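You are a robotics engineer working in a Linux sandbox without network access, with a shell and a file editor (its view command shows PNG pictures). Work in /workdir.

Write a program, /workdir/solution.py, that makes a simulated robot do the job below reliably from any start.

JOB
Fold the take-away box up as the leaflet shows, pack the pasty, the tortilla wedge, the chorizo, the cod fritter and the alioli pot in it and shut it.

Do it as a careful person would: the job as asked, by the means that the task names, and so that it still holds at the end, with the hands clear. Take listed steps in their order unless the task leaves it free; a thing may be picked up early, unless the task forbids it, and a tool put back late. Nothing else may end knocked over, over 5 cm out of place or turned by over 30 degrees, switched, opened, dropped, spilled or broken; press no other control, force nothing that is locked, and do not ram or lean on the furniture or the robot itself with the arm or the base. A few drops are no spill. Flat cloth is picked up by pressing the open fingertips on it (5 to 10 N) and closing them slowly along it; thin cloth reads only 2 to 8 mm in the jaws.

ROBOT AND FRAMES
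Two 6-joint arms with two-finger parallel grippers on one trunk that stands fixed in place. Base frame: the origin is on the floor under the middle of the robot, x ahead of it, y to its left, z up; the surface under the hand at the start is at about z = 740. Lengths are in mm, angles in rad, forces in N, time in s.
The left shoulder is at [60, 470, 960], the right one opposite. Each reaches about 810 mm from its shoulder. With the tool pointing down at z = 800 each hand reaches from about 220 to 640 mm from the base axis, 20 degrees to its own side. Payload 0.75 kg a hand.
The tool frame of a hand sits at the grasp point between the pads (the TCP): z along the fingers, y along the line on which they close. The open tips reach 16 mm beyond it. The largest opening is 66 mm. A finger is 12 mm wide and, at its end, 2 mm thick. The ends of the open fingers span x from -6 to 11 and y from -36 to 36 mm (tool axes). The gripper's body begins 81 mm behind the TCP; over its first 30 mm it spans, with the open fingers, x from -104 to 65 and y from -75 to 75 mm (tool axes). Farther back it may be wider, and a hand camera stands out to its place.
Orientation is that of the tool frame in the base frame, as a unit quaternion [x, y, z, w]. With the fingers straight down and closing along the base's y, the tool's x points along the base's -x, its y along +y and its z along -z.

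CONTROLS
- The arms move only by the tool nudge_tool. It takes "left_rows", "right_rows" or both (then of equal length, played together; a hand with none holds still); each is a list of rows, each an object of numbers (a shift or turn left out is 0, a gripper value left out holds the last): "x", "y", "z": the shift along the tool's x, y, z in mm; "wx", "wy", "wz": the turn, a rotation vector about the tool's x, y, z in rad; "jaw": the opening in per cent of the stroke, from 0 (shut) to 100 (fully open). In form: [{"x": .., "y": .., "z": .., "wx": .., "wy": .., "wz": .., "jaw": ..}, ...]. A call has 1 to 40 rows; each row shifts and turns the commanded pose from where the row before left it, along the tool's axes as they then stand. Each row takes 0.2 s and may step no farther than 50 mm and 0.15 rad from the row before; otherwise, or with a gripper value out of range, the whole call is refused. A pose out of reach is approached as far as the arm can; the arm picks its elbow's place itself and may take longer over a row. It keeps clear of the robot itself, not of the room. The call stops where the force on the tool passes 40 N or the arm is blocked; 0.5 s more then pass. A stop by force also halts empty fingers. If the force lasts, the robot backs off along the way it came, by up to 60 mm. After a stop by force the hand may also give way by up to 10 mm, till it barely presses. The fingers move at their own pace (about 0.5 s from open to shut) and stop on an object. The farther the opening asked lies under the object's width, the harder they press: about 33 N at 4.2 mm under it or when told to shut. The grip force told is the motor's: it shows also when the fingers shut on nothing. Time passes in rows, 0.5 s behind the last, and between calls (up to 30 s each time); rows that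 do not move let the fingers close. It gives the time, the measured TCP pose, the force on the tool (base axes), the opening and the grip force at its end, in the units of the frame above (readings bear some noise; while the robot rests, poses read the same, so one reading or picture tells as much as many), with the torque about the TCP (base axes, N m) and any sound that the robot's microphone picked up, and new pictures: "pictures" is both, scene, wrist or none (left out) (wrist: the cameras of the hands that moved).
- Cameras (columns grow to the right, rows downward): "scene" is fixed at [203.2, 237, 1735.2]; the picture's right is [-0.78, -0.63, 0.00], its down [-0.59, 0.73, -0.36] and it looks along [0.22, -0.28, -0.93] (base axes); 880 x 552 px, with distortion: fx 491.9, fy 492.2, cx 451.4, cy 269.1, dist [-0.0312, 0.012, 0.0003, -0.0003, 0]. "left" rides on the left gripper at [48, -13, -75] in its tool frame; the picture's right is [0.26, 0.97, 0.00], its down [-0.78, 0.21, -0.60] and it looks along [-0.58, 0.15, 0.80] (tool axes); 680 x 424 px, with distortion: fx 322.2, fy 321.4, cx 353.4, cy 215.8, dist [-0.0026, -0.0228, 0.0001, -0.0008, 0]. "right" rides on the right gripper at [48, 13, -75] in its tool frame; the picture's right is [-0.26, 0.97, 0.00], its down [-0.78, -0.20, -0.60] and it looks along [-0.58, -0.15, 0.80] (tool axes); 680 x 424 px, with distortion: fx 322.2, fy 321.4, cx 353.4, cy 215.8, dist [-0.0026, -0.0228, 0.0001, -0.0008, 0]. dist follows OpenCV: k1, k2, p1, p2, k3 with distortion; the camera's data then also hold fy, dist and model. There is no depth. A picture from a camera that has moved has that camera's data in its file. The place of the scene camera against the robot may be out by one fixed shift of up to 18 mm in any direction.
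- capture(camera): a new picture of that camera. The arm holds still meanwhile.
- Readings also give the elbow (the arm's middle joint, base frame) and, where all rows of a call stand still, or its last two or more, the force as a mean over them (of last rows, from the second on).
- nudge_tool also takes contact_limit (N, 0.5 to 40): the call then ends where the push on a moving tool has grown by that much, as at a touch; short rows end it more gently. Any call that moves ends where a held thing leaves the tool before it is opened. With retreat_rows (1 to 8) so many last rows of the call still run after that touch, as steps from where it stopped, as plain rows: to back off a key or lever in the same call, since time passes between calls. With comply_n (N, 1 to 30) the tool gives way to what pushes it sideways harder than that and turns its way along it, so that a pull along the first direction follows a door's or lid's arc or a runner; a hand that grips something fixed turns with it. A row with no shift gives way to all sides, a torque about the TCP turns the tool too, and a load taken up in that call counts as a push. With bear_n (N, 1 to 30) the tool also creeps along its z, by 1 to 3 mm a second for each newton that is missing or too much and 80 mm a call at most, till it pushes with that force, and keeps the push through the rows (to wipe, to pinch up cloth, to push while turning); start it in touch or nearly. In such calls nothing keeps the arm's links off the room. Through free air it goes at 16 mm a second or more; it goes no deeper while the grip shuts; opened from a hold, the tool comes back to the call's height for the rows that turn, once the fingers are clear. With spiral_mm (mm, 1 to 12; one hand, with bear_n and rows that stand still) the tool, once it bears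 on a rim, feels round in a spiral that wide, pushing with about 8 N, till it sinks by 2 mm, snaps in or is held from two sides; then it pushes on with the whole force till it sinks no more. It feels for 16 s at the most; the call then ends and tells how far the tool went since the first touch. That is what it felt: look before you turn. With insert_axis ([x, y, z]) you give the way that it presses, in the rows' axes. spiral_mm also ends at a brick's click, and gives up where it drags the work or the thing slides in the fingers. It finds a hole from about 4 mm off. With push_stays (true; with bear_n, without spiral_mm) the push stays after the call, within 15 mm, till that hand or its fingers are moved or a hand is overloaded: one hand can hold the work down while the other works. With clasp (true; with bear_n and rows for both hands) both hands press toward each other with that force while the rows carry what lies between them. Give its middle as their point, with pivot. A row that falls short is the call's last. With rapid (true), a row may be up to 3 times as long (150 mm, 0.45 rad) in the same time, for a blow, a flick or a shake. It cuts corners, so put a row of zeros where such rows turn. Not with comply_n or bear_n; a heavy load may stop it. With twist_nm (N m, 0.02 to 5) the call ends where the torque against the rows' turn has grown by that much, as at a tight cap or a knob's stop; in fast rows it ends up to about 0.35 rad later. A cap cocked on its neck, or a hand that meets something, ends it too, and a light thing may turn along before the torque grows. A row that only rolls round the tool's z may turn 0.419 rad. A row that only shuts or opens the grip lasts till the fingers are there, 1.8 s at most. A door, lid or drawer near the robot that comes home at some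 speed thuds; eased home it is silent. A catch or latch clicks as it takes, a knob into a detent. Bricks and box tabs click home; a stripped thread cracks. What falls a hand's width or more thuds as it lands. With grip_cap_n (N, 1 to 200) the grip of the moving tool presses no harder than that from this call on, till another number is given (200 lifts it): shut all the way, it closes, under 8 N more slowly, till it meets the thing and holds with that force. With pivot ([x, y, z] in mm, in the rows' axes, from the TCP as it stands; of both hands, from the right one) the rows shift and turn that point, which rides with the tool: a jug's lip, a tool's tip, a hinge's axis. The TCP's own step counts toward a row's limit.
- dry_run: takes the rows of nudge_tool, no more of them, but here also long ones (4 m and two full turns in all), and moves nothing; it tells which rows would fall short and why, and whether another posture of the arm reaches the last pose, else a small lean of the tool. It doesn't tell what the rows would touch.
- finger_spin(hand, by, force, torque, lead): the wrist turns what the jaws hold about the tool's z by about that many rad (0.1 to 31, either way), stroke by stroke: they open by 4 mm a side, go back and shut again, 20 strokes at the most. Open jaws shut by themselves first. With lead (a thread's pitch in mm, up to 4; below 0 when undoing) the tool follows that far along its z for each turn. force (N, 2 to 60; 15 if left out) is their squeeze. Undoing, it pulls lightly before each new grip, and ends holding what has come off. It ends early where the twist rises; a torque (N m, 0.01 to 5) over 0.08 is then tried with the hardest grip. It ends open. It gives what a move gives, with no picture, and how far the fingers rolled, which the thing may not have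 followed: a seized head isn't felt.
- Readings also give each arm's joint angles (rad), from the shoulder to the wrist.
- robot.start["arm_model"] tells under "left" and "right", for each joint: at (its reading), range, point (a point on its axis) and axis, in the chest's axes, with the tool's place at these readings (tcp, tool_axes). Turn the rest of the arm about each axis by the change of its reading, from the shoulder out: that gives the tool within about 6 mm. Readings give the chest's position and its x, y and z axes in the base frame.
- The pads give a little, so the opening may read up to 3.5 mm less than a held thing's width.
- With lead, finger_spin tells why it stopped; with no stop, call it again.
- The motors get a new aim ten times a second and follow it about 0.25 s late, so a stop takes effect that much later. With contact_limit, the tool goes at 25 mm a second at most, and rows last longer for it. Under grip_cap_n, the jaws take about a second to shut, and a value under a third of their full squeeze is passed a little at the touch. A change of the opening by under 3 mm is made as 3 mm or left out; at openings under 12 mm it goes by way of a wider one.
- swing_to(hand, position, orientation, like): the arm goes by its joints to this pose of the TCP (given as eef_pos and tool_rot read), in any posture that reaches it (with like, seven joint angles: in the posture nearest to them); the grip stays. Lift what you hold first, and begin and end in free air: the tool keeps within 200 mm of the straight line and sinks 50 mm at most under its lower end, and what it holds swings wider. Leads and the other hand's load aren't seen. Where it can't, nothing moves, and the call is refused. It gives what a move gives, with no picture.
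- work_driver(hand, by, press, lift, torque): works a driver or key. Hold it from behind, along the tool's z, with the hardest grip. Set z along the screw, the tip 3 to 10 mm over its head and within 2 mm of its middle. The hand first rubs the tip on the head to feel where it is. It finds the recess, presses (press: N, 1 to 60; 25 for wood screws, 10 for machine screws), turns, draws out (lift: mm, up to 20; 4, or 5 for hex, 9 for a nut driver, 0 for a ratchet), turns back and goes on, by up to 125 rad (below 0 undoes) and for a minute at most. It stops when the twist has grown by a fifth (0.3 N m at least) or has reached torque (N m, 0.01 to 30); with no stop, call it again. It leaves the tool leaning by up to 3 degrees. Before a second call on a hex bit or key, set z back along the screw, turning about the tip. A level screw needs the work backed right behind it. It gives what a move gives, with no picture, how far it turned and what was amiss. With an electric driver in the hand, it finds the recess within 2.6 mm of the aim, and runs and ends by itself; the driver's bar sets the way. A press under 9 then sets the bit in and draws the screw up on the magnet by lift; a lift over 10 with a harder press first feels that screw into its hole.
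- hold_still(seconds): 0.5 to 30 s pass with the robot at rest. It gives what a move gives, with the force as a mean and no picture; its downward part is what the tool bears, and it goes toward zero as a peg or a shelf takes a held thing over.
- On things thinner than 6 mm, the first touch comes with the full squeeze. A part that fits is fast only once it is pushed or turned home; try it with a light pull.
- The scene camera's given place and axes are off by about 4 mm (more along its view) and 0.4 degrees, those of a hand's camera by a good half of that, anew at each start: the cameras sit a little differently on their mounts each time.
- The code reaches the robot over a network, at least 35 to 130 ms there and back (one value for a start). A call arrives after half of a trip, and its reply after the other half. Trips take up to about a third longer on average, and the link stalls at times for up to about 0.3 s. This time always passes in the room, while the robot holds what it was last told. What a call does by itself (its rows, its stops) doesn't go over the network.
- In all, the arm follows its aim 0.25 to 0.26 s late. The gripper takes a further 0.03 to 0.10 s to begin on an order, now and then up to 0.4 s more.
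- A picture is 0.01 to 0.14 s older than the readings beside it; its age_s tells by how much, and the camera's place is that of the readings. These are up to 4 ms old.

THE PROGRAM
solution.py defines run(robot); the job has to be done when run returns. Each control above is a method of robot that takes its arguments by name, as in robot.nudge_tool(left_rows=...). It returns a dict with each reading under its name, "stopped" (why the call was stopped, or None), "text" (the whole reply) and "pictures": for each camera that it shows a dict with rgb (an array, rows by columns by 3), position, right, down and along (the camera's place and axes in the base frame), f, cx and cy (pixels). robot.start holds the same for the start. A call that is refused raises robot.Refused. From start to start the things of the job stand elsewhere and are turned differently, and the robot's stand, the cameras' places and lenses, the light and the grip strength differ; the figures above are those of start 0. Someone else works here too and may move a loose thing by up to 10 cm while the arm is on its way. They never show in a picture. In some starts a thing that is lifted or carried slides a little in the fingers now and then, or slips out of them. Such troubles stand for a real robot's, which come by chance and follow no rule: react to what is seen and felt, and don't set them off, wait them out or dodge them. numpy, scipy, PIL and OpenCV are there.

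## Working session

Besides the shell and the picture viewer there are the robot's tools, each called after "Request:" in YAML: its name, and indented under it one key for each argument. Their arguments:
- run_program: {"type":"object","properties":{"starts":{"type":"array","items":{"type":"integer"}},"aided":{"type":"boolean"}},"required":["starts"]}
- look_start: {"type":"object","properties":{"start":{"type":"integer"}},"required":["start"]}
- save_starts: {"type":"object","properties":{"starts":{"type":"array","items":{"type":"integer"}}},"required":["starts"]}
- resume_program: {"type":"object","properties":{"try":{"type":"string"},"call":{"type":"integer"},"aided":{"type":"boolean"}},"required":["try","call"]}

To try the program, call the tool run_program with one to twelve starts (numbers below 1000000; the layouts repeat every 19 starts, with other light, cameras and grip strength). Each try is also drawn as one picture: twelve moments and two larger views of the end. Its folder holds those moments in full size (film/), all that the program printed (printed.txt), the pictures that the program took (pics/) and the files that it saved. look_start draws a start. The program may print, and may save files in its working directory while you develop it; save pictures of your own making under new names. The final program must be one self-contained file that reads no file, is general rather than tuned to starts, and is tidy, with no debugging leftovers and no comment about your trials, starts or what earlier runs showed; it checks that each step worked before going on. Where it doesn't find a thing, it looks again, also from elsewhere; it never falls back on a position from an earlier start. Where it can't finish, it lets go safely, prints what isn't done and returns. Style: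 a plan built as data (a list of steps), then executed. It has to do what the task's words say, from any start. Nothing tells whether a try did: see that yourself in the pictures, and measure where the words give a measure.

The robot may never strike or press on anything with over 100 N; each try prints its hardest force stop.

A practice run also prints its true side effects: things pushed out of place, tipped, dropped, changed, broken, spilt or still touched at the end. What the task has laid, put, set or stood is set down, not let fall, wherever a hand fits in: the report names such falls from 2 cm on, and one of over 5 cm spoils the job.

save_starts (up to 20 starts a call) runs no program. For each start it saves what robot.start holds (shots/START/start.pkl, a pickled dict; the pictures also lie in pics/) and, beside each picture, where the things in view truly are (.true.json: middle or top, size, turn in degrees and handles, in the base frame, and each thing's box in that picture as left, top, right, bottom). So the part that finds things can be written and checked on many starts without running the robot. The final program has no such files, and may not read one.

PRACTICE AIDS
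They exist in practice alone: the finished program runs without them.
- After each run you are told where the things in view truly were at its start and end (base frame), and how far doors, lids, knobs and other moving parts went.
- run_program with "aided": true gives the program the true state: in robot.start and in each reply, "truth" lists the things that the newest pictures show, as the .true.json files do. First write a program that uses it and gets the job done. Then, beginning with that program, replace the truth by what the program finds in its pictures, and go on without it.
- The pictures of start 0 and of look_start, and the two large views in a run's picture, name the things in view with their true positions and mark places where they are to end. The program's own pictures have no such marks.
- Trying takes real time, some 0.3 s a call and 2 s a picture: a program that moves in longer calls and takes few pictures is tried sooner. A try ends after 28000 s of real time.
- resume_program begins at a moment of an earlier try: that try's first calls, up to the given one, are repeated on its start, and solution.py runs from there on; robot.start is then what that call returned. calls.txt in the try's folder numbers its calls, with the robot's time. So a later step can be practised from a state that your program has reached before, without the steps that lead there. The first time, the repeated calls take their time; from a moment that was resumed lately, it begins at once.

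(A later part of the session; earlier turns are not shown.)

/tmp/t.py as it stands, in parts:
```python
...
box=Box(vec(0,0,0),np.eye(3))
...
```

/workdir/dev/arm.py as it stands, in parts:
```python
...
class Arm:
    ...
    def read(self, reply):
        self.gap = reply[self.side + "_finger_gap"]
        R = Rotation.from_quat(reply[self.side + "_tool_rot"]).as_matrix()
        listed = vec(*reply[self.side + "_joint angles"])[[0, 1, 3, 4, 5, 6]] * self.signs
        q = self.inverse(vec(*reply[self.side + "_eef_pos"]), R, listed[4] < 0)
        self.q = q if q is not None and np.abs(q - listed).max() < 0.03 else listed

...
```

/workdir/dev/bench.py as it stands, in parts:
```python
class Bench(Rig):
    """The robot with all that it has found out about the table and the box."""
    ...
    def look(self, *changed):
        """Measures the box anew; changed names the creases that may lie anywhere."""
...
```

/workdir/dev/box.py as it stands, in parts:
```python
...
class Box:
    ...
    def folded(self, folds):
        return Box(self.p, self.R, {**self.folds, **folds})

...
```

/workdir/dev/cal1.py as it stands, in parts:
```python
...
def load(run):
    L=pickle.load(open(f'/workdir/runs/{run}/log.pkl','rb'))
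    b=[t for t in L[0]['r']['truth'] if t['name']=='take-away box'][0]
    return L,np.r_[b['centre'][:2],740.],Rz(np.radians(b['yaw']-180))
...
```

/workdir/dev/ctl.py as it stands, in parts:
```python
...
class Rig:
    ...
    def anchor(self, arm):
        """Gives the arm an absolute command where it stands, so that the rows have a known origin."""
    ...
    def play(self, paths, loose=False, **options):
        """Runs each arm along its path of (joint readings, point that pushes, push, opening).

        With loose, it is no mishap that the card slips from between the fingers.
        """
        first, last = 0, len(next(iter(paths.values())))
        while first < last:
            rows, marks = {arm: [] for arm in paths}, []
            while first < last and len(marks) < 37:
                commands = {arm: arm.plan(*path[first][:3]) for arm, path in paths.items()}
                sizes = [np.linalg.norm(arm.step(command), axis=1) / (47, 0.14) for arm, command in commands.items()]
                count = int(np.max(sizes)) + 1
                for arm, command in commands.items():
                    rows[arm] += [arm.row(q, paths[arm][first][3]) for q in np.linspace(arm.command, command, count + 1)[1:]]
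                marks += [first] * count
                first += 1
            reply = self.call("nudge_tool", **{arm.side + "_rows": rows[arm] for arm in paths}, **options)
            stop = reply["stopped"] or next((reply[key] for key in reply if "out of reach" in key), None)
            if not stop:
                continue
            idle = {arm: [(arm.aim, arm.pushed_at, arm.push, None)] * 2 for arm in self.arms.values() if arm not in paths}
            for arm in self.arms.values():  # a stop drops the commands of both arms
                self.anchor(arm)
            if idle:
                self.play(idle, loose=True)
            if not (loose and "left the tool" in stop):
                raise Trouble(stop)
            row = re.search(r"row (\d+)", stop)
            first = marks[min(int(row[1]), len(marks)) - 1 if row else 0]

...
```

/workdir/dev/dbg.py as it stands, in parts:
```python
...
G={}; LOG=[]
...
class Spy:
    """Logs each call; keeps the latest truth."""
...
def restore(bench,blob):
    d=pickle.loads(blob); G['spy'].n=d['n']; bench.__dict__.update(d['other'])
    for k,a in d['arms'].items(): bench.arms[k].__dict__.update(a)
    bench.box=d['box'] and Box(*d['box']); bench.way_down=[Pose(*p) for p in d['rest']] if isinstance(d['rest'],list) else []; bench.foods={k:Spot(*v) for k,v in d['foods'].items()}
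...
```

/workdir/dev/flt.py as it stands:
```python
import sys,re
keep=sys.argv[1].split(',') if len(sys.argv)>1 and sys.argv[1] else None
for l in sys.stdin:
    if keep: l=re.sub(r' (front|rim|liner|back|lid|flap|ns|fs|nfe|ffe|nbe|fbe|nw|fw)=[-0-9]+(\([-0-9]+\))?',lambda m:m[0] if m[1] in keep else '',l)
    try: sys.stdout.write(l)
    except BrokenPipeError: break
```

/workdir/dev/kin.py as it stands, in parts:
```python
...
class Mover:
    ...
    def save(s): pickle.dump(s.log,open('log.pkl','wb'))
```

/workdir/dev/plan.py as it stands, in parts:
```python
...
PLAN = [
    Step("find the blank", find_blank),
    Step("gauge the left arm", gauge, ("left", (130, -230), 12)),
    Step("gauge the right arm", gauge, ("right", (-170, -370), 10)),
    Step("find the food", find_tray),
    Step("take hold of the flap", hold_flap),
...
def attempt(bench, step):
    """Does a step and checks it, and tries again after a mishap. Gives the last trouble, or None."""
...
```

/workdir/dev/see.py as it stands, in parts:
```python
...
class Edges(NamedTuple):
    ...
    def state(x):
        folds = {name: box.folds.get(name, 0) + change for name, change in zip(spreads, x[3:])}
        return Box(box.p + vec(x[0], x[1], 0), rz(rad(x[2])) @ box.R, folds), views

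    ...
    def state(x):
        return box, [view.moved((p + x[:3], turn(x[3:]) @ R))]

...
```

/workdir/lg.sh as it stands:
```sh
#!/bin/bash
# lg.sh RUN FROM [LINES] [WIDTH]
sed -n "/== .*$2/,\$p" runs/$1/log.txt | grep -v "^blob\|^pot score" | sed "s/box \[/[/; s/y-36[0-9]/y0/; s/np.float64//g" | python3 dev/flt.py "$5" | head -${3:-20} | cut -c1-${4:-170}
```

```bash
cd /workdir; cat dev/ctl.py; sed -n 425,453p runs/100_start301/calls.txt | tr '\n' ';' | sed 's/nudge_tool//g'
```

```text
STAND = vec(-400, -900, 0), vec(170, 900, 833)
FOOD_TOP = TABLE + 37


class Rig:
    """The robot: moves its arms and takes its pictures."""

    def __init__(self, robot):
        self.robot = robot
        self.arms = {side: Arm(side, robot.start) for side in ("left", "right")}
        self.left, self.right = self.arms.values()
        self.reply, self.clicks = robot.start, 0
        self.far = 590.0  # the table is known to be free up to this x, and the leaflet behind it leans back
        self.tray = -80.0  # the food stands to the right of this y

    def call(self, name, **arguments):
        try:
            self.reply = getattr(self.robot, name)(**arguments)
        except self.robot.Refused as refusal:
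            raise Trouble(f"the robot refuses: {refusal}") from None
        self.clicks += str(self.reply.get("heard")).count("click")
        for arm in self.arms.values():
            arm.read(self.reply)
        return self.reply

    def anchor(self, arm):
        """Gives the arm an absolute command where it stands, so that the rows have a known origin."""
        q = arm.q - sum(arm.lag(arm.q)) / 2
        p, R = arm.forward(q)
        like = np.insert(q * arm.signs, 2, 0.0)
        self.call("swing_to", hand=arm.side, position=p.tolist(), like=like.tolist(),
                  orientation=Rotation.from_matrix(R).as_quat().tolist())
        arm.take_command(q)

    def play(self, paths, loose=False, **options):
        """Runs each arm along its path of (joint readings, point that pushes, push, opening).

        With loose, it is no mishap that the card slips from between the fingers.
        """
        first, last = 0, len(next(iter(paths.values())))
        while first < last:
            rows, marks = {arm: [] for arm in paths}, []
            while first < last and len(marks) < 37:
                commands = {arm: arm.plan(*path[first][:3]) for arm, path in paths.items()}
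                sizes = [np.linalg.norm(arm.step(command), axis=1) / (47, 0.14) for arm, command in commands.items()]
                count = int(np.max(sizes)) + 1
                for arm, command in commands.items():
                    rows[arm] += [arm.row(q, paths[arm][first][3]) for q in np.linspace(arm.command, command, count + 1)[1:]]
                marks += [first] * count
                first += 1
            reply = self.call("nudge_tool", **{arm.side + "_rows": rows[arm] for arm in paths}, **options)
            stop = reply["stopped"] or next((reply[key] for key in reply if "out of reach" in key), None)
            if not stop:
                continue
            idle = {arm: [(arm.aim, arm.pushed_at, arm.push, None)] * 2 for arm in self.arms.values() if arm not in paths}
            for arm in self.arms.values():  # a stop drops the commands of both arms
                self.anchor(arm)
            if idle:
                self.play(idle, loose=True)
            if not (loose and "left the tool" in stop):
                raise Trouble(stop)
            row = re.search(r"row (\d+)", stop)
            first = marks[min(int(row[1]), len(marks)) - 1 if row else 0]

    def together(self, moves, step=20.0, **options):
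        """Moves each tool straight through its poses, in step with the other."""
        paths = {arm: [] for arm in moves}
        now = {arm: (*arm.pose(arm.aim), arm.push) for arm in moves}
        for poses in zip(*moves.values()):
            count = 1
            for (p, R, before), (target, Q, local, _, push) in zip(now.values(), poses):
                count = max(count, np.linalg.norm(target - p - R @ local) / step, np.linalg.norm(push - before) / 7,
                            np.linalg.norm(turn_vector(R.T @ Q)) * max(150 / step, 9))
            count = int(np.ceil(count))
            for arm, (target, Q, local, gap, push) in zip(moves, poses):
                p, R, before = now[arm]
                start, swing = p + R @ local, turn_vector(R.T @ Q)
                for t in np.arange(1, count + 1) / count:
                    S, point, force = R @ turn(swing * t), start + (target - start) * t, before + (push - before) * t
                    q = arm.reach(point - S @ local, S)
                    paths[arm].append((q, point, force, gap))
                now[arm] = target - Q @ local, Q, push
        self.play(paths, **options)

    def line(self, arm, poses, **options):
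        self.together({arm: poses}, **options)

    def clearance(self, arm, gap, box, fingers=True):
        """A function that tells, for a list of postures, how far the arm keeps from all that is known to be there."""
        other = self.right if arm is self.left else self.left
        middles, radii = other.balls(other.q, other.gap)
        card = box.distances() if box else None

        def measure(postures):
            points, sizes = map(np.concatenate, zip(*(arm.balls(q, gap) for q in postures)))
            behind = np.maximum(self.far - points[:, 0] + 0.36 * (points[:, 2] - TABLE), self.tray - points[:, 1])
            rooms = [points[:, 2] - TABLE, behind * 0.94,
                     block_distance(points, *STAND), block_distance(points, vec(200, -450, 0), vec(700, self.tray, FOOD_TOP)),
                     (np.linalg.norm(points[:, None] - middles, axis=2) - radii).min(1),
                     block_distance(points, arm.shoulder - 130 * EZ, arm.shoulder + 30 * EZ) - 100]
            room = np.min(rooms + ([card(points)] if card else []), 0) - sizes
            return room.reshape(len(postures), -1)[:, 0 if fingers else 8:].min(1)

        return measure

    def ease(self, arm, poses):
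        """How far these poses keep from the arm's limits and from obstacles: 1 is ample, and under 0 won't do."""
        path = [arm.posture(pose) for pose in poses]
        if any(q is None for q in path):
            return -np.inf
        q = np.array(path)
        limits = np.minimum(q - JOINT_RANGE[:, 0], JOINT_RANGE[:, 1] - q).min()
        return min(limits / 0.2, (q[:, 2].min() - 0.35) / 0.2, (q[:, 4].min() - 0.15) / 0.3,
                   (0.8 - np.abs(np.diff(q, axis=0)).max(initial=0)) / 0.3, self.clearance(arm, 30, None, False)(q).min() / 20)

    def travel(self, arm, pose, box):
        """Goes through free air, joint by joint evenly, and by way of other postures where something is in the way."""
        start, goal = arm.aim, arm.reach(pose.point - pose.axes @ pose.local, pose.axes)
        measure = self.clearance(arm, max(arm.gap, pose.gap or 0), box)
        ends = measure([start, goal])

        def postures(vias):
            corners, path = [start, *vias, goal], []
            for a, b in zip(corners, corners[1:]):
                count = int(np.ceil(max(np.abs(b - a)[:3].sum() / 0.07, np.abs(b - a)[3:].sum() / 0.1, 1)))
                path += list(np.linspace(a, b, count + 1)[1:])
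            return path

        def shortfall(path):
            rows = np.arange(1, len(path) + 1)
            wanted = np.minimum(np.minimum(ends[0] - 2 + 2 * rows, ends[1] - 2 + 2 * (len(path) - rows)), 35)
            return (wanted - measure(path)).max()

        def drawn(q):
            p, R = arm.pose(q)
            ways = [arm.solve(p + up * EZ - back * R[:, 2], R) for up, back in ((50, 0), (110, 0), (0, 60), (170, 0))]
            return [way for way in ways if way is not None] + [q - lift * vec(0, 1, 0, 0, 0, 0) for lift in (0.2, 0.4)]

        firsts, lasts = drawn(start), drawn(goal)
        routes = [[]] + [[q] for q in firsts + lasts] + [[a, b] for a in firsts for b in lasts]
        routes += [[a, (a + b) / 2 - vec(0, lift, 0, 0, 0, 0), b] for a in firsts for b in lasts for lift in (0.25, 0.5)]
        best, least = None, np.inf
        for path in sorted(map(postures, routes), key=len):
            short = shortfall(path) if np.min(path, 0)[1] > -1.2 else np.inf
            if short < least:
                best, least = path, short
            if least <= 0:
                break
        if least > 25:
            raise Trouble(f"the {arm.side} hand finds no free way")
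        self.play({arm: [(q, None, np.zeros(3), pose.gap) for q in best]})
425 1185.8 s ;426 1188.6 s ;427 1191.3 s ;428 1197.9 s ;429 1203.2 s ;430 1204.0 s ;431 1205.9 s ;432 1206.9 s ;433 1208.2 s ;434 1209.8 s ;435 1211.5 s ;436 1212.7 s ;437 1213.7 s ;438 1215.0 s ;439 1216.6 s ;440 1218.2 s ;441 1220.7 s ;442 1221.5 s ;443 1229.1 s ;444 1229.2 s capture;445 1230.9 s ;446 1238.1 s ;447 1239.3 s ;448 1240.8 s ;449 1246.5 s ;450 1248.1 s ;451 1250.2 s ;452 1252.0 s ;453 1253.2 s ;
```

```bash
cd /workdir/dev; cat > e22.py <<'EOF'
def run(robot):
    spy=G['spy']=Spy(robot); r=robot.start; T=spy.things; g=lambda n:T.get('take-away box '+n,{}).get('centre')
    print('start',spy.state(),'flap',g('lid flap'),'rim',g('wall top'),'lid',g('lid'))
    spy.start=pickle.load(open('/workdir/shots/0/start.pkl','rb')); bench=G['bench']=Bench(spy)
    restore(bench,pickle.load(open('/workdir/runs/101_start301/marks.pkl','rb'))['shut the box']); bench.reply=r
    try:
        for arm in bench.arms.values(): arm.read(r)
        for arm in bench.arms.values(): bench.anchor(arm); arm.aim=arm.q.copy(); arm.push=np.zeros(3)
        bench.box = bench.box.folded({k:v for k,v in spy.ang.items() if k in ('back','lid','flap')})
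        bench.look('back','lid','flap')
        print(attempt(bench,PLAN[-1]))
    except Exception: print(traceback.format_exc()[-300:])
    finally: open('log.txt','w').write(''.join(LOG)); pickle.dump(spy.log,open('log.pkl','wb'))
EOF
cat arm.py ctl.py box.py see.py bench.py fold.py lid.py pack.py close.py plan.py dbg.py e22.py > ../solution.py; cat ../b.sh
```

```text
#!/bin/bash
# ./b.sh [RUN STEP] ; UNTIL=step
cd /workdir/dev; cat arm.py ctl.py box.py see.py bench.py fold.py lid.py pack.py close.py plan.py dbg.py > ../solution.py
echo "RESUME=('$1','$2'); UNTIL='$UNTIL'" >> ../solution.py
if [ -n "$1" ]; then python3 -c "
import pickle; m=pickle.load(open('/workdir/runs/$1/marks.pkl','rb')); k=[n for n in m if '$2' in n][0]; print(k,'call',pickle.loads(m[k])['n'])"; fi
```

Request:
resume_program:
  try: "100_start301"
  call: 442
  aided: true

```text
start 301: the program ran to its end; ended at 1300 s after 32 calls; force stops 0; side effects: none; picture: runs/105_start301/film.png
truly, at the start (base frame, mm): take-away box middle [419.0, 214.0, 741.0], turned 169.0 degrees; pasty middle [278.0, -305.0, 754.0], turned -86.0 degrees; take-away box inside top [419.0, 212.0, 743.0], turned 169.0 degrees; tortilla wedge middle [340.0, -305.0, 757.0], turned -90.0 degrees; chorizo middle [402.0, -305.0, 756.0], turned -96.0 degrees; cod fritter middle [460.0, -305.0, 758.0], turned -82.0 degrees; alioli pot middle [522.0, -305.0, 759.0], turned -90.0 degrees; take-away box back wall middle [396.0, 90.0, 741.0], turned to -0.0 degrees (shut 90.0, open 0.0); take-away box lid middle [374.0, -29.0, 741.0], turned to 0.0 degrees (shut 90.0, open 0.0); take-away box right back ear middle [278.0, 113.0, 741.0], turned to 0.0 degrees (shut 90.0, open 0.0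); take-away box right lid wing middle [265.0, -11.0, 741.0], turned to 0.0 degrees (shut 90.0, open 0.0); take-away box left back ear middle [515.0, 68.0, 741.0], turned to 0.0 degrees (shut 90.0, open 0.0); take-away box left lid wing middle [483.0, -52.0, 741.0], turned to 0.0 degrees (shut 90.0, open 0.0); take-away box right side middle [301.0, 236.0, 741.0], turned to 0.0 degrees (shut 90.0, open 0.0); black order tray middle [400.0, -305.0, 746.0], turned -90.0 degrees; take-away box lid flap middle [353.0, -143.0, 741.0], turned to 0.0 degrees (shut 90.0, open 0.0)
truly, at the end (base frame, mm): take-away box inside top [380.0, 19.0, 743.0], turned -2.0 degrees; black order tray middle [400.0, -305.0, 746.0], turned -90.0 degrees; take-away box back wall middle [383.0, 120.0, 766.0], turned to 87.5 degrees (shut 90.0, open 0.0); take-away box lid middle [380.0, 24.0, 786.0], turned to 94.4 degrees (shut 90.0, open 0.0); take-away box left lid wing middle [290.0, 24.0, 767.0], turned to 94.5 degrees (shut 90.0, open 0.0); take-away box left side middle [284.0, 20.0, 766.0], turned to 89.7 degrees (shut 90.0, open 0.0); take-away box right lid wing middle [472.0, 19.0, 767.0], turned to 90.9 degrees (shut 90.0, open 0.0); take-away box right side middle [477.0, 14.0, 766.0], turned to 89.7 degrees (shut 90.0, open 0.0); take-away box wall top middle [377.0, -81.0, 789.0], turned to 94.8 degrees (shut 90.0, open 0.0); take-away box lid flap middle [377.0, -73.0, 763.0], turned to 85.3 degrees (shut 90.0, open 0.0); take-away box inner wall middle [377.0, -77.0, 765.0], turned to 84.3 degrees (shut 90.0, open 0.0); take-away box front wall middle [377.0, -85.0, 766.0], turned to 89.4 degrees (shut 90.0, open 0.0); box leaflet middle [673.0, 43.0, 873.0], turned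 -94.0 degrees
truly, parts that move: take-away box back wall turns from 90 (shut) to 0 (open) degrees: -0 at the start, -0 to 88.3 on the way, 87.5 at the end; take-away box lid turns from 90 (shut) to 0 (open) degrees: 0 at the start, 0 to 94.5 on the way, 94.4 at the end; take-away box right back ear turns from 90 (shut) to 0 (open) degrees: 0 at the start, 0 to 0 on the way, 0 at the end; take-away box right lid wing turns from 90 (shut) to 0 (open) degrees: 0 at the start, 0 to 91 on the way, 90.9 at the end; take-away box left back ear turns from 90 (shut) to 0 (open) degrees: 0 at the start, 0 to 0 on the way, 0 at the end; take-away box left lid wing turns from 90 (shut) to 0 (open) degrees: 0 at the start, 0 to 94.6 on the way, 94.5 at the end; take-away box right side turns from 90 (shut) to 0 (open) degrees: 0 at the start, 0 to 89.7 on the way, 89.7 at the end; take-away box lid flap turns from 90 (shut) to 0 (open) degrees: 0 at the start, 0 to 103.4 on the way, 85.3 at the end
start #0 box [377, 16, 741] y-182 t0 lid=82 back=86 fw=95 nw=91 fs=90 flap=88 ns=90 rim=94 front=89 flap [374.0, -74.0, 808.0] rim [373.0, -83.0, 789.0] lid [378.0, 25.0, 808.0]
None
```

```bash
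cd /workdir; cut -c1-210 runs/105_start301/log.txt
```

```text
scan back 88 0;scan lid 80 -124;scan flap 72 0;  look #395 315/0 [376.6  16.8] 177.9 d [-0.4  0.8] -0.1 back=87(86) lid=81(82) flap=89(88) ns=89(90) fs=89(90) fbe=87 ffe=90 nfe=90 nbe=86 front=88(89) rim=83(94)
  approach 127/0
  stop #398 box [377, 16, 741] y-182 t0 front=89 rim=94 flap=88 lid=82 nw=91 ns=90 fw=95 fs=90 back=86 | gap 0.0 F [-4 -4  4] gf 26 err [0 0 0]
  under #400 box [378, 16, 741] y-182 t0 front=89 rim=94 back=86 flap=88 lid=82 nw=91 ns=90 fw=95 fs=90 | gap 28.0 F [-5  2  4] gf 0 err [-1  0  0]
  (np.float64(86.81505483297342), np.float64(81.30453173918977), 12, 32, 28, 0, 0, 0) #401 box [378, 16, 741] y-182 t0 front=89 rim=94 back=86 flap=88 lid=82 nw=91 ns=90 fw=95 fs=90 | gap 28.1 F [-5  4  5] gf 0
  (91, 33, 12, 32, 33, 7, 0, 1) #402 box [378, 16, 741] y-182 t0 front=89 rim=94 back=86 flap=88 lid=82 fw=95 nw=91 ns=90 fs=90 | gap 31.1 F [ 3 -2 -5] gf 0 err [-7 -3 -3]
  (91, 35, 45, 34, 66.0, 7, 0, 0) #403 box [378, 16, 741] y-182 t0 front=89 rim=94 back=86 flap=88 lid=82 fw=95 nw=91 ns=90 fs=90 | gap 65.9 F [ 0  0 -6] gf 0 err [-5 -2 -4]
  (91, 48, 45, 42, 66.0, 6, 0, 2) #404 box [378, 16, 741] y-182 t0 front=89 rim=94 back=86 flap=88 lid=82 nw=91 fw=95 ns=90 fs=90 | gap 65.9 F [ 0  0 -5] gf 0 err [-3  0 -5]
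  (91, 58, 45, 49, 66.0, 6, 0, 1) #405 box [378, 16, 741] y-182 t0 front=89 rim=94 back=86 flap=88 lid=82 fw=95 nw=91 ns=90 fs=90 | gap 65.9 F [ 0  2 -5] gf 0 err [-4  0 -6]
  astride #406 box [378, 16, 741] y-182 t0 front=89 rim=94 back=86 flap=88 lid=82 nw=91 fw=95 ns=90 fs=90 | gap 59.9 F [ 2 -1  2] gf 0 err [ 0  2 -7]
  (65, np.float64(76.0), 0, 10, 0, 0) #410 box [378, 16, 741] y-182 t0 back=86 flap=88 rim=94 lid=82 front=89 nw=91 fw=95 ns=90 fs=90 | gap 63.8 F [10 13 -2] gf 0 err [ 0  0 -1]
  (69, 76, 0, 4, 1, 0) #411 box [378, 16, 741] y-182 t0 back=86 flap=88 rim=94 lid=82 front=89 nw=91 fw=95 ns=90 fs=90 | gap 58.0 F [ 7  9 -4] gf 0 err [ 0 -1 -2]
  (71, 110, 0, 0, 2, 5) #412 box [380, 18, 741] y-181 t0 back=86 flap=88 rim=94 lid=82 front=89 nw=91 fw=95 ns=90 fs=90 | gap 43.4 F [6 2 1] gf 2 err [ 1 -2  2]
  (78, 110, 0, 0, 2, 5) #413 box [381, 19, 742] y-181 t0 flap=96 back=86 rim=95 front=89 lid=84 nw=91 fw=94 ns=90 fs=90 | gap 43.0 F [ 1 -1  3] gf 1 err [ 2 -1  0]
  (81.5, 106, 0, 0, 2, 5) #414 box [381, 17, 741] y-182 t0 flap=103 back=87 rim=95 front=89 lid=87 nw=91 fw=94 ns=90 fs=90 | gap 43.0 F [ 1 -2  4] gf 1 err [ 0  1 -1]
  (82, 17, 44, 3, 2) #415 box [380, 17, 741] y-182 t0 flap=90 back=87 rim=95 front=89 lid=86 nw=91 fw=94 ns=90 fs=90 | gap 43.0 F [-6 -7  1] gf 1 err [ 0  0 -2]
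  (85, 4, 66.0, 4, 0) #416 box [380, 17, 741] y-182 t0 rim=95 back=87 flap=90 front=89 lid=89 fw=94 nw=91 fs=90 ns=90 | gap 65.9 F [-5 -7  1] gf 0 err [-2  0 -2]
  (90, 4, 66.0, 4, 0) #417 box [380, 17, 741] y-182 t0 rim=95 back=88 flap=86 front=89 lid=94 fw=94 nw=91 fs=90 ns=90 | gap 65.9 F [-1  1  5] gf 0 err [-3 -1 -4]
  (90, 4, 66.0, 15, 0) #418 box [380, 17, 741] y-182 t0 rim=95 back=88 flap=85 front=89 lid=94 fw=94 nw=91 fs=90 ns=90 | gap 65.9 F [-2 -1 16] gf 0 err [-3 -1 -5]
  off #419 box [380, 17, 741] y-182 t0 rim=95 flap=85 front=89 lid=94 back=88 fw=94 fs=90 nw=91 ns=90 | gap 57.3 F [ 7 -4 -5] gf 0 err [ 1  1 -3]
  off #420 box [380, 17, 741] y-182 t0 rim=95 back=88 front=89 flap=85 lid=94 nw=91 ns=90 fw=94 fs=90 | gap 65.9 F [ 1  1 -4] gf 0 err [2 1 2]
scan back 88 0;scan lid 96 7;scan flap 56 0;  look #423 308/0 [379.3  17.9] 178.6 d [-0.7  0.9] 0.6 back=88(88) lid=88(94) flap=87(85) ns=91(90) fs=89(90) fbe=87 ffe=90 nfe=90 nbe=87 front=88(89) rim=83(95) lin
```

Request:
resume_program:
  try: "100_start301"
  call: 469
  aided: true

```text
start 301: the program ran to its end; ended at 1365 s after 33 calls; force stops 0; side effects: none; picture: runs/106_start301/film.png
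truly, at the start (base frame, mm): take-away box middle [419.0, 214.0, 741.0], turned 169.0 degrees; pasty middle [278.0, -305.0, 754.0], turned -86.0 degrees; take-away box inside top [419.0, 212.0, 743.0], turned 169.0 degrees; tortilla wedge middle [340.0, -305.0, 757.0], turned -90.0 degrees; chorizo middle [402.0, -305.0, 756.0], turned -96.0 degrees; cod fritter middle [460.0, -305.0, 758.0], turned -82.0 degrees; alioli pot middle [522.0, -305.0, 759.0], turned -90.0 degrees; take-away box back wall middle [396.0, 90.0, 741.0], turned to -0.0 degrees (shut 90.0, open 0.0); take-away box lid middle [374.0, -29.0, 741.0], turned to 0.0 degrees (shut 90.0, open 0.0); take-away box right back ear middle [278.0, 113.0, 741.0], turned to 0.0 degrees (shut 90.0, open 0.0); take-away box right lid wing middle [265.0, -11.0, 741.0], turned to 0.0 degrees (shut 90.0, open 0.0); take-away box left back ear middle [515.0, 68.0, 741.0], turned to 0.0 degrees (shut 90.0, open 0.0); take-away box left lid wing middle [483.0, -52.0, 741.0], turned to 0.0 degrees (shut 90.0, open 0.0); take-away box right side middle [301.0, 236.0, 741.0], turned to 0.0 degrees (shut 90.0, open 0.0); black order tray middle [400.0, -305.0, 746.0], turned -90.0 degrees; take-away box lid flap middle [353.0, -143.0, 741.0], turned to 0.0 degrees (shut 90.0, open 0.0)
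truly, at the end (base frame, mm): take-away box inside top [377.0, 8.0, 743.0], turned -2.0 degrees; black order tray middle [400.0, -305.0, 746.0], turned -90.0 degrees; take-away box back wall middle [382.0, 109.0, 766.0], turned to 88.3 degrees (shut 90.0, open 0.0); take-away box lid middle [378.0, 13.0, 786.0], turned to 93.6 degrees (shut 90.0, open 0.0); take-away box left lid wing middle [286.0, 14.0, 767.0], turned to 92.5 degrees (shut 90.0, open 0.0); take-away box left side middle [281.0, 10.0, 766.0], turned to 89.6 degrees (shut 90.0, open 0.0); take-away box right lid wing middle [470.0, 6.0, 767.0], turned to 90.0 degrees (shut 90.0, open 0.0); take-away box right side middle [474.0, 2.0, 766.0], turned to 89.6 degrees (shut 90.0, open 0.0); take-away box wall top middle [373.0, -92.0, 789.0], turned to 93.9 degrees (shut 90.0, open 0.0); take-away box lid flap middle [374.0, -84.0, 763.0], turned to 86.3 degrees (shut 90.0, open 0.0); take-away box inner wall middle [374.0, -88.0, 765.0], turned to 85.3 degrees (shut 90.0, open 0.0); take-away box front wall middle [373.0, -95.0, 766.0], turned to 89.4 degrees (shut 90.0, open 0.0); box leaflet middle [673.0, 43.0, 873.0], turned -94.0 degrees
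truly, parts that move: take-away box back wall turns from 90 (shut) to 0 (open) degrees: -0 at the start, -0 to 88.6 on the way, 88.3 at the end; take-away box lid turns from 90 (shut) to 0 (open) degrees: 0 at the start, 0 to 93.6 on the way, 93.6 at the end; take-away box right back ear turns from 90 (shut) to 0 (open) degrees: 0 at the start, 0 to 89.5 on the way, 89.5 at the end; take-away box right lid wing turns from 90 (shut) to 0 (open) degrees: 0 at the start, 0 to 91 on the way, 90 at the end; take-away box left back ear turns from 90 (shut) to 0 (open) degrees: 0 at the start, 0 to 89.5 on the way, 89.5 at the end; take-away box left lid wing turns from 90 (shut) to 0 (open) degrees: 0 at the start, 0 to 94.6 on the way, 92.5 at the end; take-away box right side turns from 90 (shut) to 0 (open) degrees: 0 at the start, 0 to 89.6 on the way, 89.6 at the end; take-away box lid flap turns from 90 (shut) to 0 (open) degrees: 0 at the start, 0 to 105.8 on the way, 86.3 at the end
start #0 box [377, 8, 741] y-182 t0 flap=78 lid=50 fw=93 nw=90 fbe=87 back=52 rim=94 nbe=88 fs=90 flap [380.0, 81.0, 969.0] rim [373.0, -91.0, 789.0] lid [382.0, 120.0, 874.0]
None
```

```bash
cd /workdir; cut -c1-210 runs/106_start301/log.txt | sed 's/np.float64//g'; sed -n '/^def shut/,/park(bench, right)/p' sol_final_b.py | tail -28
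```

```text
scan back 48 -6488;scan lid 48 -1078;scan flap 80 -72;  look #395 307/15 [375.9   8.1] 178.2 d [-1.1  0.1] 0.2 back=52(52) lid=50(50) flap=77(78) ns=89 fs=89 fbe=86(87) ffe=90 nfe=90 nbe=87 front=89(89) rim=83(
  approach 162/15
  stop #399 box [377, 8, 741] y-182 t0 front=89 rim=94 liner=85 flap=78 ns=90 fs=90 lid=50 fw=93 | gap 0.0 F [-4 -3  4] gf 25 err [-2 -1  0]
  under #401 box [377, 8, 741] y-182 t0 front=89 rim=94 liner=85 back=52 nbe=88 lid=50 fbe=87 nw=90 fw=93 | gap 28.0 F [-5  3  3] gf 0 err [-1  0 -1]
  ((51.623513224274404), (49.68282794873052), 12, 32, 28, 0, 0, 0) #402 box [377, 8, 741] y-182 t0 front=89 rim=94 liner=85 back=52 nbe=88 fbe=87 lid=50 nw=90 fw=93 | gap 28.0 F [-5  3  4] g
  (91, 33, 12, 32, 33, 7, 0, 1) #403 box [377, 7, 741] y-182 t0 front=89 rim=94 liner=85 back=85 nbe=89 fbe=89 lid=60 flap=78 nw=90 | gap 34.3 F [-4  5  6] gf 1 err [-1  0 -2]
  (91, 35, 45, 34, 66.0, 7, 0, 0) #404 box [377, 7, 741] y-182 t0 front=89 rim=94 liner=85 back=80 fbe=89 nbe=89 lid=58 fw=93 nw=90 | gap 65.9 F [ 0  1 -5] gf 0 err [-6 -3 -3]
  (91, 48, 45, 42, 66.0, 6, 0, 2) #405 box [377, 7, 741] y-182 t0 front=89 rim=94 liner=85 back=83 nbe=89 fbe=89 lid=66 flap=78 nw=90 | gap 65.9 F [-1  1 -5] gf 0 err [-4 -1 -4]
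  (91, 58, 45, 49, 66.0, 6, 0, 1) #406 box [377, 7, 741] y-182 t0 front=89 rim=94 liner=85 back=85 nbe=89 fbe=89 flap=78 lid=72 nw=90 | gap 65.9 F [ 0  1 -5] gf 0 err [-3  0 -4]
  astride #407 box [377, 7, 741] y-182 t0 front=89 rim=94 liner=85 back=85 nbe=89 fbe=89 flap=78 lid=72 nw=90 | gap 60.2 F [ 0 -1  5] gf 0 err [-3  2 -6]
  (65, (76.0), 0, 10, 0, 0) #411 box [377, 7, 741] y-182 t0 back=85 flap=78 nbe=89 fbe=89 lid=73 rim=94 liner=85 front=89 nw=90 | gap 63.8 F [ 8 11 -1] gf 0 err [1 0 0]
  (69, 76, 0, 4, 1, 0) #412 box [377, 7, 741] y-182 t0 flap=78 back=85 rim=94 nbe=89 fbe=89 lid=75 liner=85 front=89 nw=90 | gap 58.8 F [ 9 10 -2] gf 0 err [ 1 -1 -1]
  (71, 110, 0, 0, 2, 5) #413 box [377, 7, 741] y-182 t0 flap=105 back=86 rim=94 nbe=89 fbe=89 lid=77 liner=85 front=89 nw=90 | gap 43.3 F [ 8  5 -3] gf 1 err [0 0 0]
  (78, 110, 0, 0, 2, 5) #414 box [377, 7, 741] y-182 t0 flap=105 back=86 rim=94 liner=85 front=89 nbe=89 fbe=89 lid=82 nw=90 | gap 43.1 F [ 1 -1  4] gf 0 err [-1  0  0]
  (81.5, 106, 0, 0, 2, 5) #415 box [377, 6, 741] y-182 t0 flap=106 back=87 rim=94 liner=85 front=89 nbe=89 fbe=89 lid=86 nw=90 | gap 43.3 F [1 0 3] gf 1 err [-2  0 -1]
  (82, 17, 44, 3, 2) #416 box [377, 6, 741] y-182 t0 flap=96 back=87 rim=94 liner=85 front=89 nbe=89 fbe=89 lid=86 nw=90 | gap 43.4 F [-6 -7  2] gf 2 err [-1  1  0]
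  (85, 4, 66.0, 4, 0) #417 box [377, 6, 741] y-182 t0 back=88 rim=94 flap=90 liner=85 front=89 nbe=89 fbe=89 lid=89 nw=90 | gap 65.9 F [-6 -7  2] gf 0 err [-1 -1 -3]
  (90, 4, 66.0, 4, 0) #418 box [377, 6, 741] y-182 t0 rim=94 back=88 liner=85 flap=86 front=89 nbe=90 fbe=90 lid=94 nw=90 | gap 65.9 F [0 0 3] gf 0 err [-2 -1 -4]
  (90, 4, 66.0, 15, 0) #419 box [377, 6, 741] y-182 t0 rim=94 back=89 liner=85 flap=86 front=89 nbe=90 fbe=90 lid=93 nw=90 | gap 65.9 F [-3 -2 13] gf 0 err [-2 -2 -4]
  off #420 box [377, 6, 741] y-182 t0 rim=94 liner=85 flap=87 front=89 lid=93 back=89 nw=90 ns=90 nbe=90 | gap 57.1 F [ 8 -4 -5] gf 0 err [ 0  0 -1]
  off #421 box [377, 6, 741] y-182 t0 rim=94 back=88 liner=85 front=89 nbe=90 flap=86 fbe=90 lid=94 nw=90 | gap 65.9 F [ 2  1 -5] gf 0 err [ 0 -2  3]
scan back 88 0;scan lid 88 0;scan flap 56 0;  look #424 280/0 [376.5   7.5] 178.0 d [-0.5  1.5] 0.0 back=89(88) lid=92(94) flap=87(86) ns=90(90) fs=89(90) fbe=86 ffe=90 nfe=90 nbe=87 front=88(89) rim=83(94) lin
        gap = min(np.linalg.norm(face - top) + 0.8, OPEN)
        R = axes(np.cross(face - top, box.R[:, 0]), top - face)
        return Pose(top - off * R[:, 2], R, fingertip(1, gap), gap, -down * EZ - back * box.R[:, 1])

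    def on_lid(lid, down):
        top = box.folded({"back": 90, "lid": lid}).place((0, -302.5, 0), "lid")
        return Pose(top, box.R @ hand(-90, 4, -90), fingertip(1, OPEN), OPEN, -down * EZ)

    swing_lid(bench)
    bend = np.clip(box.folds["flap"], 45, 76)
    keys = [(62, bend, 42, 10, 0, 0), (65, bend, 0, 10, 0, 0), (69, 76, 0, 4, 1, 0), (71, 110, 0, 0, 2, 5),
            (78, 110, 0, 0, 2, 5), (81.5, 106, 0, 0, 2, 5)]
    rear = [(AJAR, 0), (AJAR, 0), (AJAR, 0), (60, 5), (65, 5), (66, 5)]
    bench.travel(right, astride_flap(*keys[0]), box.folded({"back": 90, "lid": 62}))
    for k in range(len(keys) - 1):
        poses = sweep(astride_flap, keys[k:k + 2], (2, 5, 10, 5, 2, 2))
        backing = [astride_rear(box, *values) for values in np.linspace(*rear[k:k + 2], len(poses) + 1)[1:]]
        bench.together({right: poses, left: backing}, loose=True)
        if right.shortfall() > 13:
            raise Trouble("the flap has caught on the front wall")
    bench.together({right: [on_lid(82, 3)], left: [astride_rear(box, 66)]}, loose=True)
    for lid, down in ((85, 4), (90, 4), (90, 15)):
        bench.line(right, [on_lid(lid, down)], step=4, loose=True)
    for arm in (left, right):
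        here = Pose(*arm.pose(arm.aim), np.zeros(3))
        bench.line(arm, [here.drawn_back(length) for length in (0, 10, 90)], step=15)
    bench.box = box.folded({"back": 89, "lid": 92, "flap": 87})
    park(bench, right)
```

```bash
cd /workdir; tail -34 runs/106_start301/calls.txt | tr '\n' ';' | sed 's/nudge_tool//g'; echo; sed -n 405,442p runs/100_start301/calls.txt | tr '\n' ';' | sed 's/nudge_tool//g'; echo; ./lg.sh 101_start301 "shut the box" 30 200 | sed 's/np.float64//g'; grep -n "def shortfall" -A8 dev/arm.py
```

```text
469 1287.1 s ;470 1288.0 s swing_to;471 1288.9 s swing_to;472 1290.4 s ;473 1291.2 s ;474 1300.1 s ;475 1301.3 s ;476 1301.5 s capture;477 1303.2 s ;478 1310.2 s ;479 1311.5 s ;480 1312.9 s ;481 1316.0 s ;482 1317.7 s ;483 1319.8 s ;484 1321.6 s ;485 1322.8 s ;486 1324.0 s ;487 1332.1 s ;488 1334.2 s ;489 1335.8 s ;490 1337.0 s ;491 1339.1 s ;492 1340.5 s ;493 1341.6 s ;494 1343.3 s ;495 1345.3 s ;496 1346.7 s ;497 1348.0 s ;498 1350.2 s ;499 1352.9 s ;500 1359.1 s ;501 1364.4 s ;502 1365.3 s ;
405 1146.2 s ;406 1149.1 s ;407 1151.0 s ;408 1152.8 s ;409 1154.7 s ;410 1156.3 s ;411 1158.3 s ;412 1160.2 s ;413 1161.4 s ;414 1162.6 s ;415 1170.8 s ;416 1173.0 s ;417 1174.6 s ;418 1175.9 s ;419 1177.9 s ;420 1179.4 s ;421 1180.4 s ;422 1182.1 s ;423 1183.3 s ;424 1184.8 s ;425 1185.8 s ;426 1188.6 s ;427 1191.3 s ;428 1197.9 s ;429 1203.2 s ;430 1204.0 s ;431 1205.9 s ;432 1206.9 s ;433 1208.2 s ;434 1209.8 s ;435 1211.5 s ;436 1212.7 s ;437 1213.7 s ;438 1215.0 s ;439 1216.6 s ;440 1218.2 s ;441 1220.7 s ;442 1221.5 s ;
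== shut the box #391 t=1118 real=1646
  approach 198/2
  stop #395 [374, 24, 741] y-182 t0 front=89 rim=82 liner=97 nfe=90 ffe=90 ns=89 fs=89 flap=78 | gap 0.0 F [-4 -4  4] gf 26 err [-4  0 -1]
  under #397 [374, 24, 741] y-182 t0 front=89 rim=82 liner=97 flap=78 nfe=90 ffe=90 lid=20 nw=91 fw=92 | gap 12.0 F [ 6  1 -7] gf 0 err [0 0 0]
  ((13.989401261732588), (18.988963650008106), 178, 21, 12, 0, 0, 0) #398 [374, 24, 741] y-182 t0 front=89 rim=82 liner=97 flap=78 nfe=90 ffe=90 lid=20 nw=91 fw=92 | gap 12.0 F [ 4  2 -6] gf 0 err [0 
  (30, 36, 150, 12, 12, 1, 0, 1) #399 [374, 24, 741] y-182 t0 front=89 rim=82 liner=97 flap=78 lid=41 nfe=90 ffe=90 nw=91 fw=92 | gap 12.0 F [-6  2  3] gf 0 err [-2  0 -2]
  (34, 37, 70, 16, 24, 2, 0, 2) #400 [374, 22, 741] y-182 t0 front=90 rim=82 liner=97 lid=44 nfe=90 ffe=90 back=30 nw=91 fw=92 | gap 24.1 F [-2  3  4] gf 0 err [ 0  0 -3]
  (45, 36, 15, 29, 24, 3, 0, 3) #401 [374, 21, 741] y-182 t0 front=90 rim=82 liner=97 back=42 nfe=90 ffe=90 lid=38 nbe=85 fbe=85 | gap 23.9 F [-2  5  2] gf 0 err [-1  3 -4]
  (68, 34, 12, 32, 28, 5, 0, 2) #402 [374, 21, 741] y-182 t0 front=90 rim=82 liner=97 back=64 nfe=90 ffe=90 nbe=87 fbe=87 lid=38 | gap 26.7 F [-2  4 -5] gf 0 err [-2  3 -3]
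  (91, 33, 12, 32, 33, 7, 0, 1) #403 [374, 21, 741] y-182 t0 front=90 rim=82 liner=97 back=90 nfe=90 nbe=90 ffe=90 fbe=90 lid=40 | gap 33.0 F [-5  5  8] gf 1 err [-1 -1 -1]
  (91, 35, 45, 34, 66.0, 7, 0, 0) #404 [374, 21, 741] y-182 t0 front=90 rim=82 liner=97 back=90 nfe=90 nbe=90 ffe=90 fbe=90 lid=39 | gap 65.7 F [-1  1 -6] gf 0 err [-5  0 -3]
  (91, 48, 45, 42, 66.0, 6, 0, 2) #405 [374, 21, 741] y-182 t0 front=90 rim=82 liner=97 back=90 nfe=90 nbe=90 ffe=90 fbe=90 lid=53 | gap 65.8 F [-1  2 -3] gf 0 err [-4  0 -4]
  (91, 58, 45, 49, 66.0, 6, 0, 1) #406 [374, 21, 741] y-182 t0 front=90 liner=97 rim=82 back=90 nfe=90 nbe=90 ffe=90 fbe=90 lid=62 | gap 65.8 F [-2  3 -3] gf 0 err [-3  1 -3]
  astride #407 [375, 21, 741] y-182 t0 front=90 liner=97 rim=82 back=90 nfe=90 nbe=90 ffe=90 fbe=90 lid=59 | gap 60.1 F [ 1 -1  4] gf 0 err [-2  3 -4]
  (65, (76.0), 0, 10, 0, 0) #411 [375, 21, 741] y-182 t0 flap=78 back=90 nbe=90 fbe=90 rim=82 lid=64 liner=97 front=90 nw=91 | gap 63.8 F [ 9 12 -1] gf 0 err [-2 -1  2]
  (69, 76, 0, 4, 1, 0) #412 [375, 21, 741] y-182 t0 flap=78 back=90 nbe=90 rim=82 fbe=90 lid=68 liner=97 front=90 nfe=90 | gap 58.0 F [ 8 10 -1] gf 1 err [-2 -1  1]
  (71, 110, 0, 0, 2, 5) #413 [375, 21, 741] y-182 t0 flap=106 back=86 rim=82 nbe=89 fbe=89 lid=76 liner=97 front=90 nfe=90 | gap 43.5 F [ 8  7 -2] gf 1 err [-2  1  0]
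  (78, 110, 0, 0, 2, 5) #414 [375, 21, 741] y-182 t0 flap=107 back=86 rim=82 liner=97 front=90 nbe=89 fbe=89 lid=82 nfe=90 | gap 43.5 F [0 0 5] gf 0 err [-3  1  0]
  (81.5, 106, 0, 0, 2, 5) #415 [375, 21, 741] y-182 t0 flap=105 back=87 rim=82 liner=97 front=90 nbe=89 fbe=89 lid=84 nfe=90 | gap 43.5 F [1 0 4] gf 2 err [-3  1  1]
  open #416 [374, 16, 741] y-183 t0 back=88 flap=92 rim=83 liner=96 front=89 nbe=90 fbe=89 lid=84 nfe=90 | gap 65.7 F [-6 -7  2] gf 0 err [-4  1 -1]
  (85, 4) #417 [374, 16, 741] y-183 t0 back=89 rim=83 flap=91 liner=96 front=89 nbe=90 fbe=90 nfe=90 lid=88 | gap 65.7 F [1 2 4] gf 0 err [-5  0 -3]
  (90, 4) #418 [374, 16, 741] y-183 t0 rim=83 back=89 liner=96 flap=87 front=89 nbe=90 nfe=90 fbe=90 ffe=90 | gap 65.5 F [-1  1  6] gf 0 err [-4  0 -4]
  (90, 15) #419 [374, 16, 741] y-183 t0 rim=83 back=89 liner=96 flap=87 front=89 nbe=90 nfe=90 fbe=90 ffe=90 | gap 65.9 F [ 0  1 16] gf 0 err [-4  0 -5]
  off #420 [374, 16, 741] y-183 t0 rim=83 liner=96 flap=87 front=89 nfe=90 ffe=90 lid=93 back=89 nw=91 | gap 59.9 F [ 7 -4 -4] gf 0 err [-2  2  0]
  off #421 [374, 16, 741] y-183 t0 rim=83 back=89 liner=96 front=89 flap=87 nbe=90 fbe=90 lid=93 nfe=90 | gap 65.7 F [ 1  1 -5] gf 0 err [-1  0  1]
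scan back 88 0;scan lid 88 0;scan flap 56 0;  look #424 374/0 [373.   17.5] 177.8 d [-1.   1.5] 0.8 back=90(89) lid=85(93) flap=87 ns=90(89) fs=89(89) fbe=86(90) ffe=90 nfe=90 nbe=86 front=88 rim=83(8
193:    def shortfall(self):
194-        """How far the tool is held off from where it was sent."""
195-        return np.linalg.norm(self.pose()[0] - self.pose(self.aim)[0])
196-
197-    def balls(self, q, gap):
198-        points, _, p, R = self.chain(q + self.errors[:6])
199-        local = hand_balls(gap)
200-        middles = np.vstack([p + local[:, :3] @ R.T, np.linspace(points[3], points[2], 5)])
201-        return middles + self.errors[6:9], np.r_[local[:, 3], [40] * 5]
```

```bash
cd /workdir; ls runs/100_start301/pics | tail -24 | tr '\n' ' '; echo; ls runs/106_start301/pics | tail -14 | tr '\n' ' '; sed -n 100,192p dev/arm.py
```

```text
434_scene.json 434_scene.png 465_left.json 465_left.png 465_scene.json 465_scene.png 477_left.json 477_left.png 477_scene.json 477_scene.png 479_scene.json 479_scene.png 504_left.json 504_left.png 504_scene.json 504_scene.png 507_scene.json 507_scene.png 532_left.json 532_left.png 532_scene.json 532_scene.png 535_scene.json 535_scene.png 
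531_left.json 531_left.png 531_scene.json 531_scene.png 535_left.json 535_left.png 535_scene.json 535_scene.png 538_scene.json 538_scene.png 564_left.json 564_left.png 564_scene.json 564_scene.png 

def hand_balls(gap):
    """Balls that enclose the hand, in the tool frame: middle and radius."""
    fingers = [(x, side * (gap / 2 + y), z, r) for side in (-1, 1)
               for x, y, z, r in ((4, 2, 11, 6), (4, 5, -4, 11), (2, 9, -26, 17), (0, 12, -55, 23))]
    body = [(0, y, -103, 30) for y in (-48, 0, 48)] + [(48, y, -80, 22) for y in (-15, 15)]
    return np.array(fingers + body + [(-45, 0, -108, 30), (-78, 0, -108, 28), (0, 0, -150, 40)], float)


class Pose(NamedTuple):
    """A point of the tool (local) is to be at this point, with these axes and this opening, and to push so hard."""
    point: np.ndarray
    axes: np.ndarray
    local: np.ndarray = fingertip(0, 0)
    gap: float = None
    push: np.ndarray = np.zeros(3)

    def raised(self, height):
        return self._replace(point=self.point + height * EZ)

    def drawn_back(self, length):
        return self._replace(point=self.point - length * self.axes[:, 2])


class Arm:
    """One arm: its kinematics, how it differs from its readings, and how it trails its command."""

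    def __init__(self, side, reply):
        self.side = side
        model = reply["arm_model"][side]
        self.shoulder = vec(*model["point"][1]) + np.round(reply["chest position"], -1)
        self.signs = vec(-1, 1, 1, -1, 1, -1) if side == "left" else np.ones(6)
        self.errors = np.zeros(15)  # joint offsets, shift of the base, shift and turn of the camera
        self.read(reply)
        self.take_command(self.q)
        (p, R), (lens, view) = self.forward(self.q), camera_place(reply["pictures"][side])
        self.mount = R.T @ (lens - p), R.T @ view

    def read(self, reply):
        self.gap = reply[self.side + "_finger_gap"]
        R = Rotation.from_quat(reply[self.side + "_tool_rot"]).as_matrix()
        listed = vec(*reply[self.side + "_joint angles"])[[0, 1, 3, 4, 5, 6]] * self.signs
        q = self.inverse(vec(*reply[self.side + "_eef_pos"]), R, listed[4] < 0)
        self.q = q if q is not None and np.abs(q - listed).max() < 0.03 else listed

    def chain(self, q):
        """Points on the six axes, their directions, and the tool's pose."""
        waist = rz(q[0])
        upper = waist @ ry(q[1])
        fore = upper @ ry(q[2])
        rolled = fore @ rz(q[3])
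        R = rolled @ ry(q[4]) @ rz(q[5])
        elbow = self.shoulder + upper @ UPPER_ARM
        wrist = elbow + fore[:, 2] * FOREARM
        points = [self.shoulder, self.shoulder, elbow, wrist, wrist, wrist]
        directions = [EZ, waist[:, 1], waist[:, 1], fore[:, 2], rolled[:, 1], R[:, 2]]
        return points, directions, wrist + R[:, 2] * WRIST_TO_TCP, R

    def forward(self, q):
        return self.chain(q)[2:]

    def inverse(self, p, R, flipped=False):
        w = p - R[:, 2] * WRIST_TO_TCP - self.shoulder
        length, crook = np.linalg.norm(UPPER_ARM), np.arctan2(UPPER_ARM[0], UPPER_ARM[2])
        cosine = (w @ w - length ** 2 - FOREARM ** 2) / (2 * length * FOREARM)
        if abs(cosine) > 1:
            return None
        bend = np.arccos(cosine)
        q0 = np.arctan2(w[1], w[0])
        q1 = (np.arctan2(np.hypot(w[0], w[1]), w[2]) - crook
              - np.arctan2(FOREARM * np.sin(bend), length + FOREARM * cosine))
        M = (rz(q0) @ ry(q1 + bend + crook)).T @ R
        q3, q4, q5 = np.arctan2(M[1, 2], M[0, 2]), np.arccos(np.clip(M[2, 2], -1, 1)), np.arctan2(M[2, 1], -M[2, 0])
        if flipped:
            q3, q4, q5 = wrap(q3 + np.pi), -q4, wrap(q5 + np.pi)
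        return vec(q0, q1, bend + crook, q3, q4, q5)

    def pose(self, q=None, errors=None):
        """Where the tool truly is at these readings."""
        e = self.errors if errors is None else errors
        p, R = self.forward((self.q if q is None else q) + e[:6])
        return p + e[6:9], R

    def lens(self, errors=None):
        """Where the hand's camera truly sits in the tool frame."""
        e = self.errors if errors is None else errors
        return self.mount[0] + e[9:12], turn(e[12:15]) @ self.mount[1]

    def camera(self, q=None, errors=None):
        (p, R), (lens, view) = self.pose(q, errors), self.lens(errors)
        return p + R @ lens, R @ view
```

```bash
cd /workdir; ls runs/106_start301/pics | tr '\n' ' ' | tail -c 300; python3 -c "
from PIL import Image
a=Image.open('runs/100_start301/pics/507_scene.png'); b=Image.open('runs/106_start301/pics/538_scene.png')
W,H=a.size; box=(250,60,750,460)
im=Image.new('RGB',(2000,800)); im.paste(a.crop(box).resize((1000,800)),(0,0)); im.paste(b.crop(box).resize((1000,800)),(1000,0)); im.save('/tmp/a.png')"
```

```text
531_left.json 531_left.png 531_scene.json 531_scene.png 535_left.json 535_left.png 535_scene.json 535_scene.png 538_scene.json 538_scene.png 564_left.json 564_left.png 564_scene.json 564_scene.png 
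```

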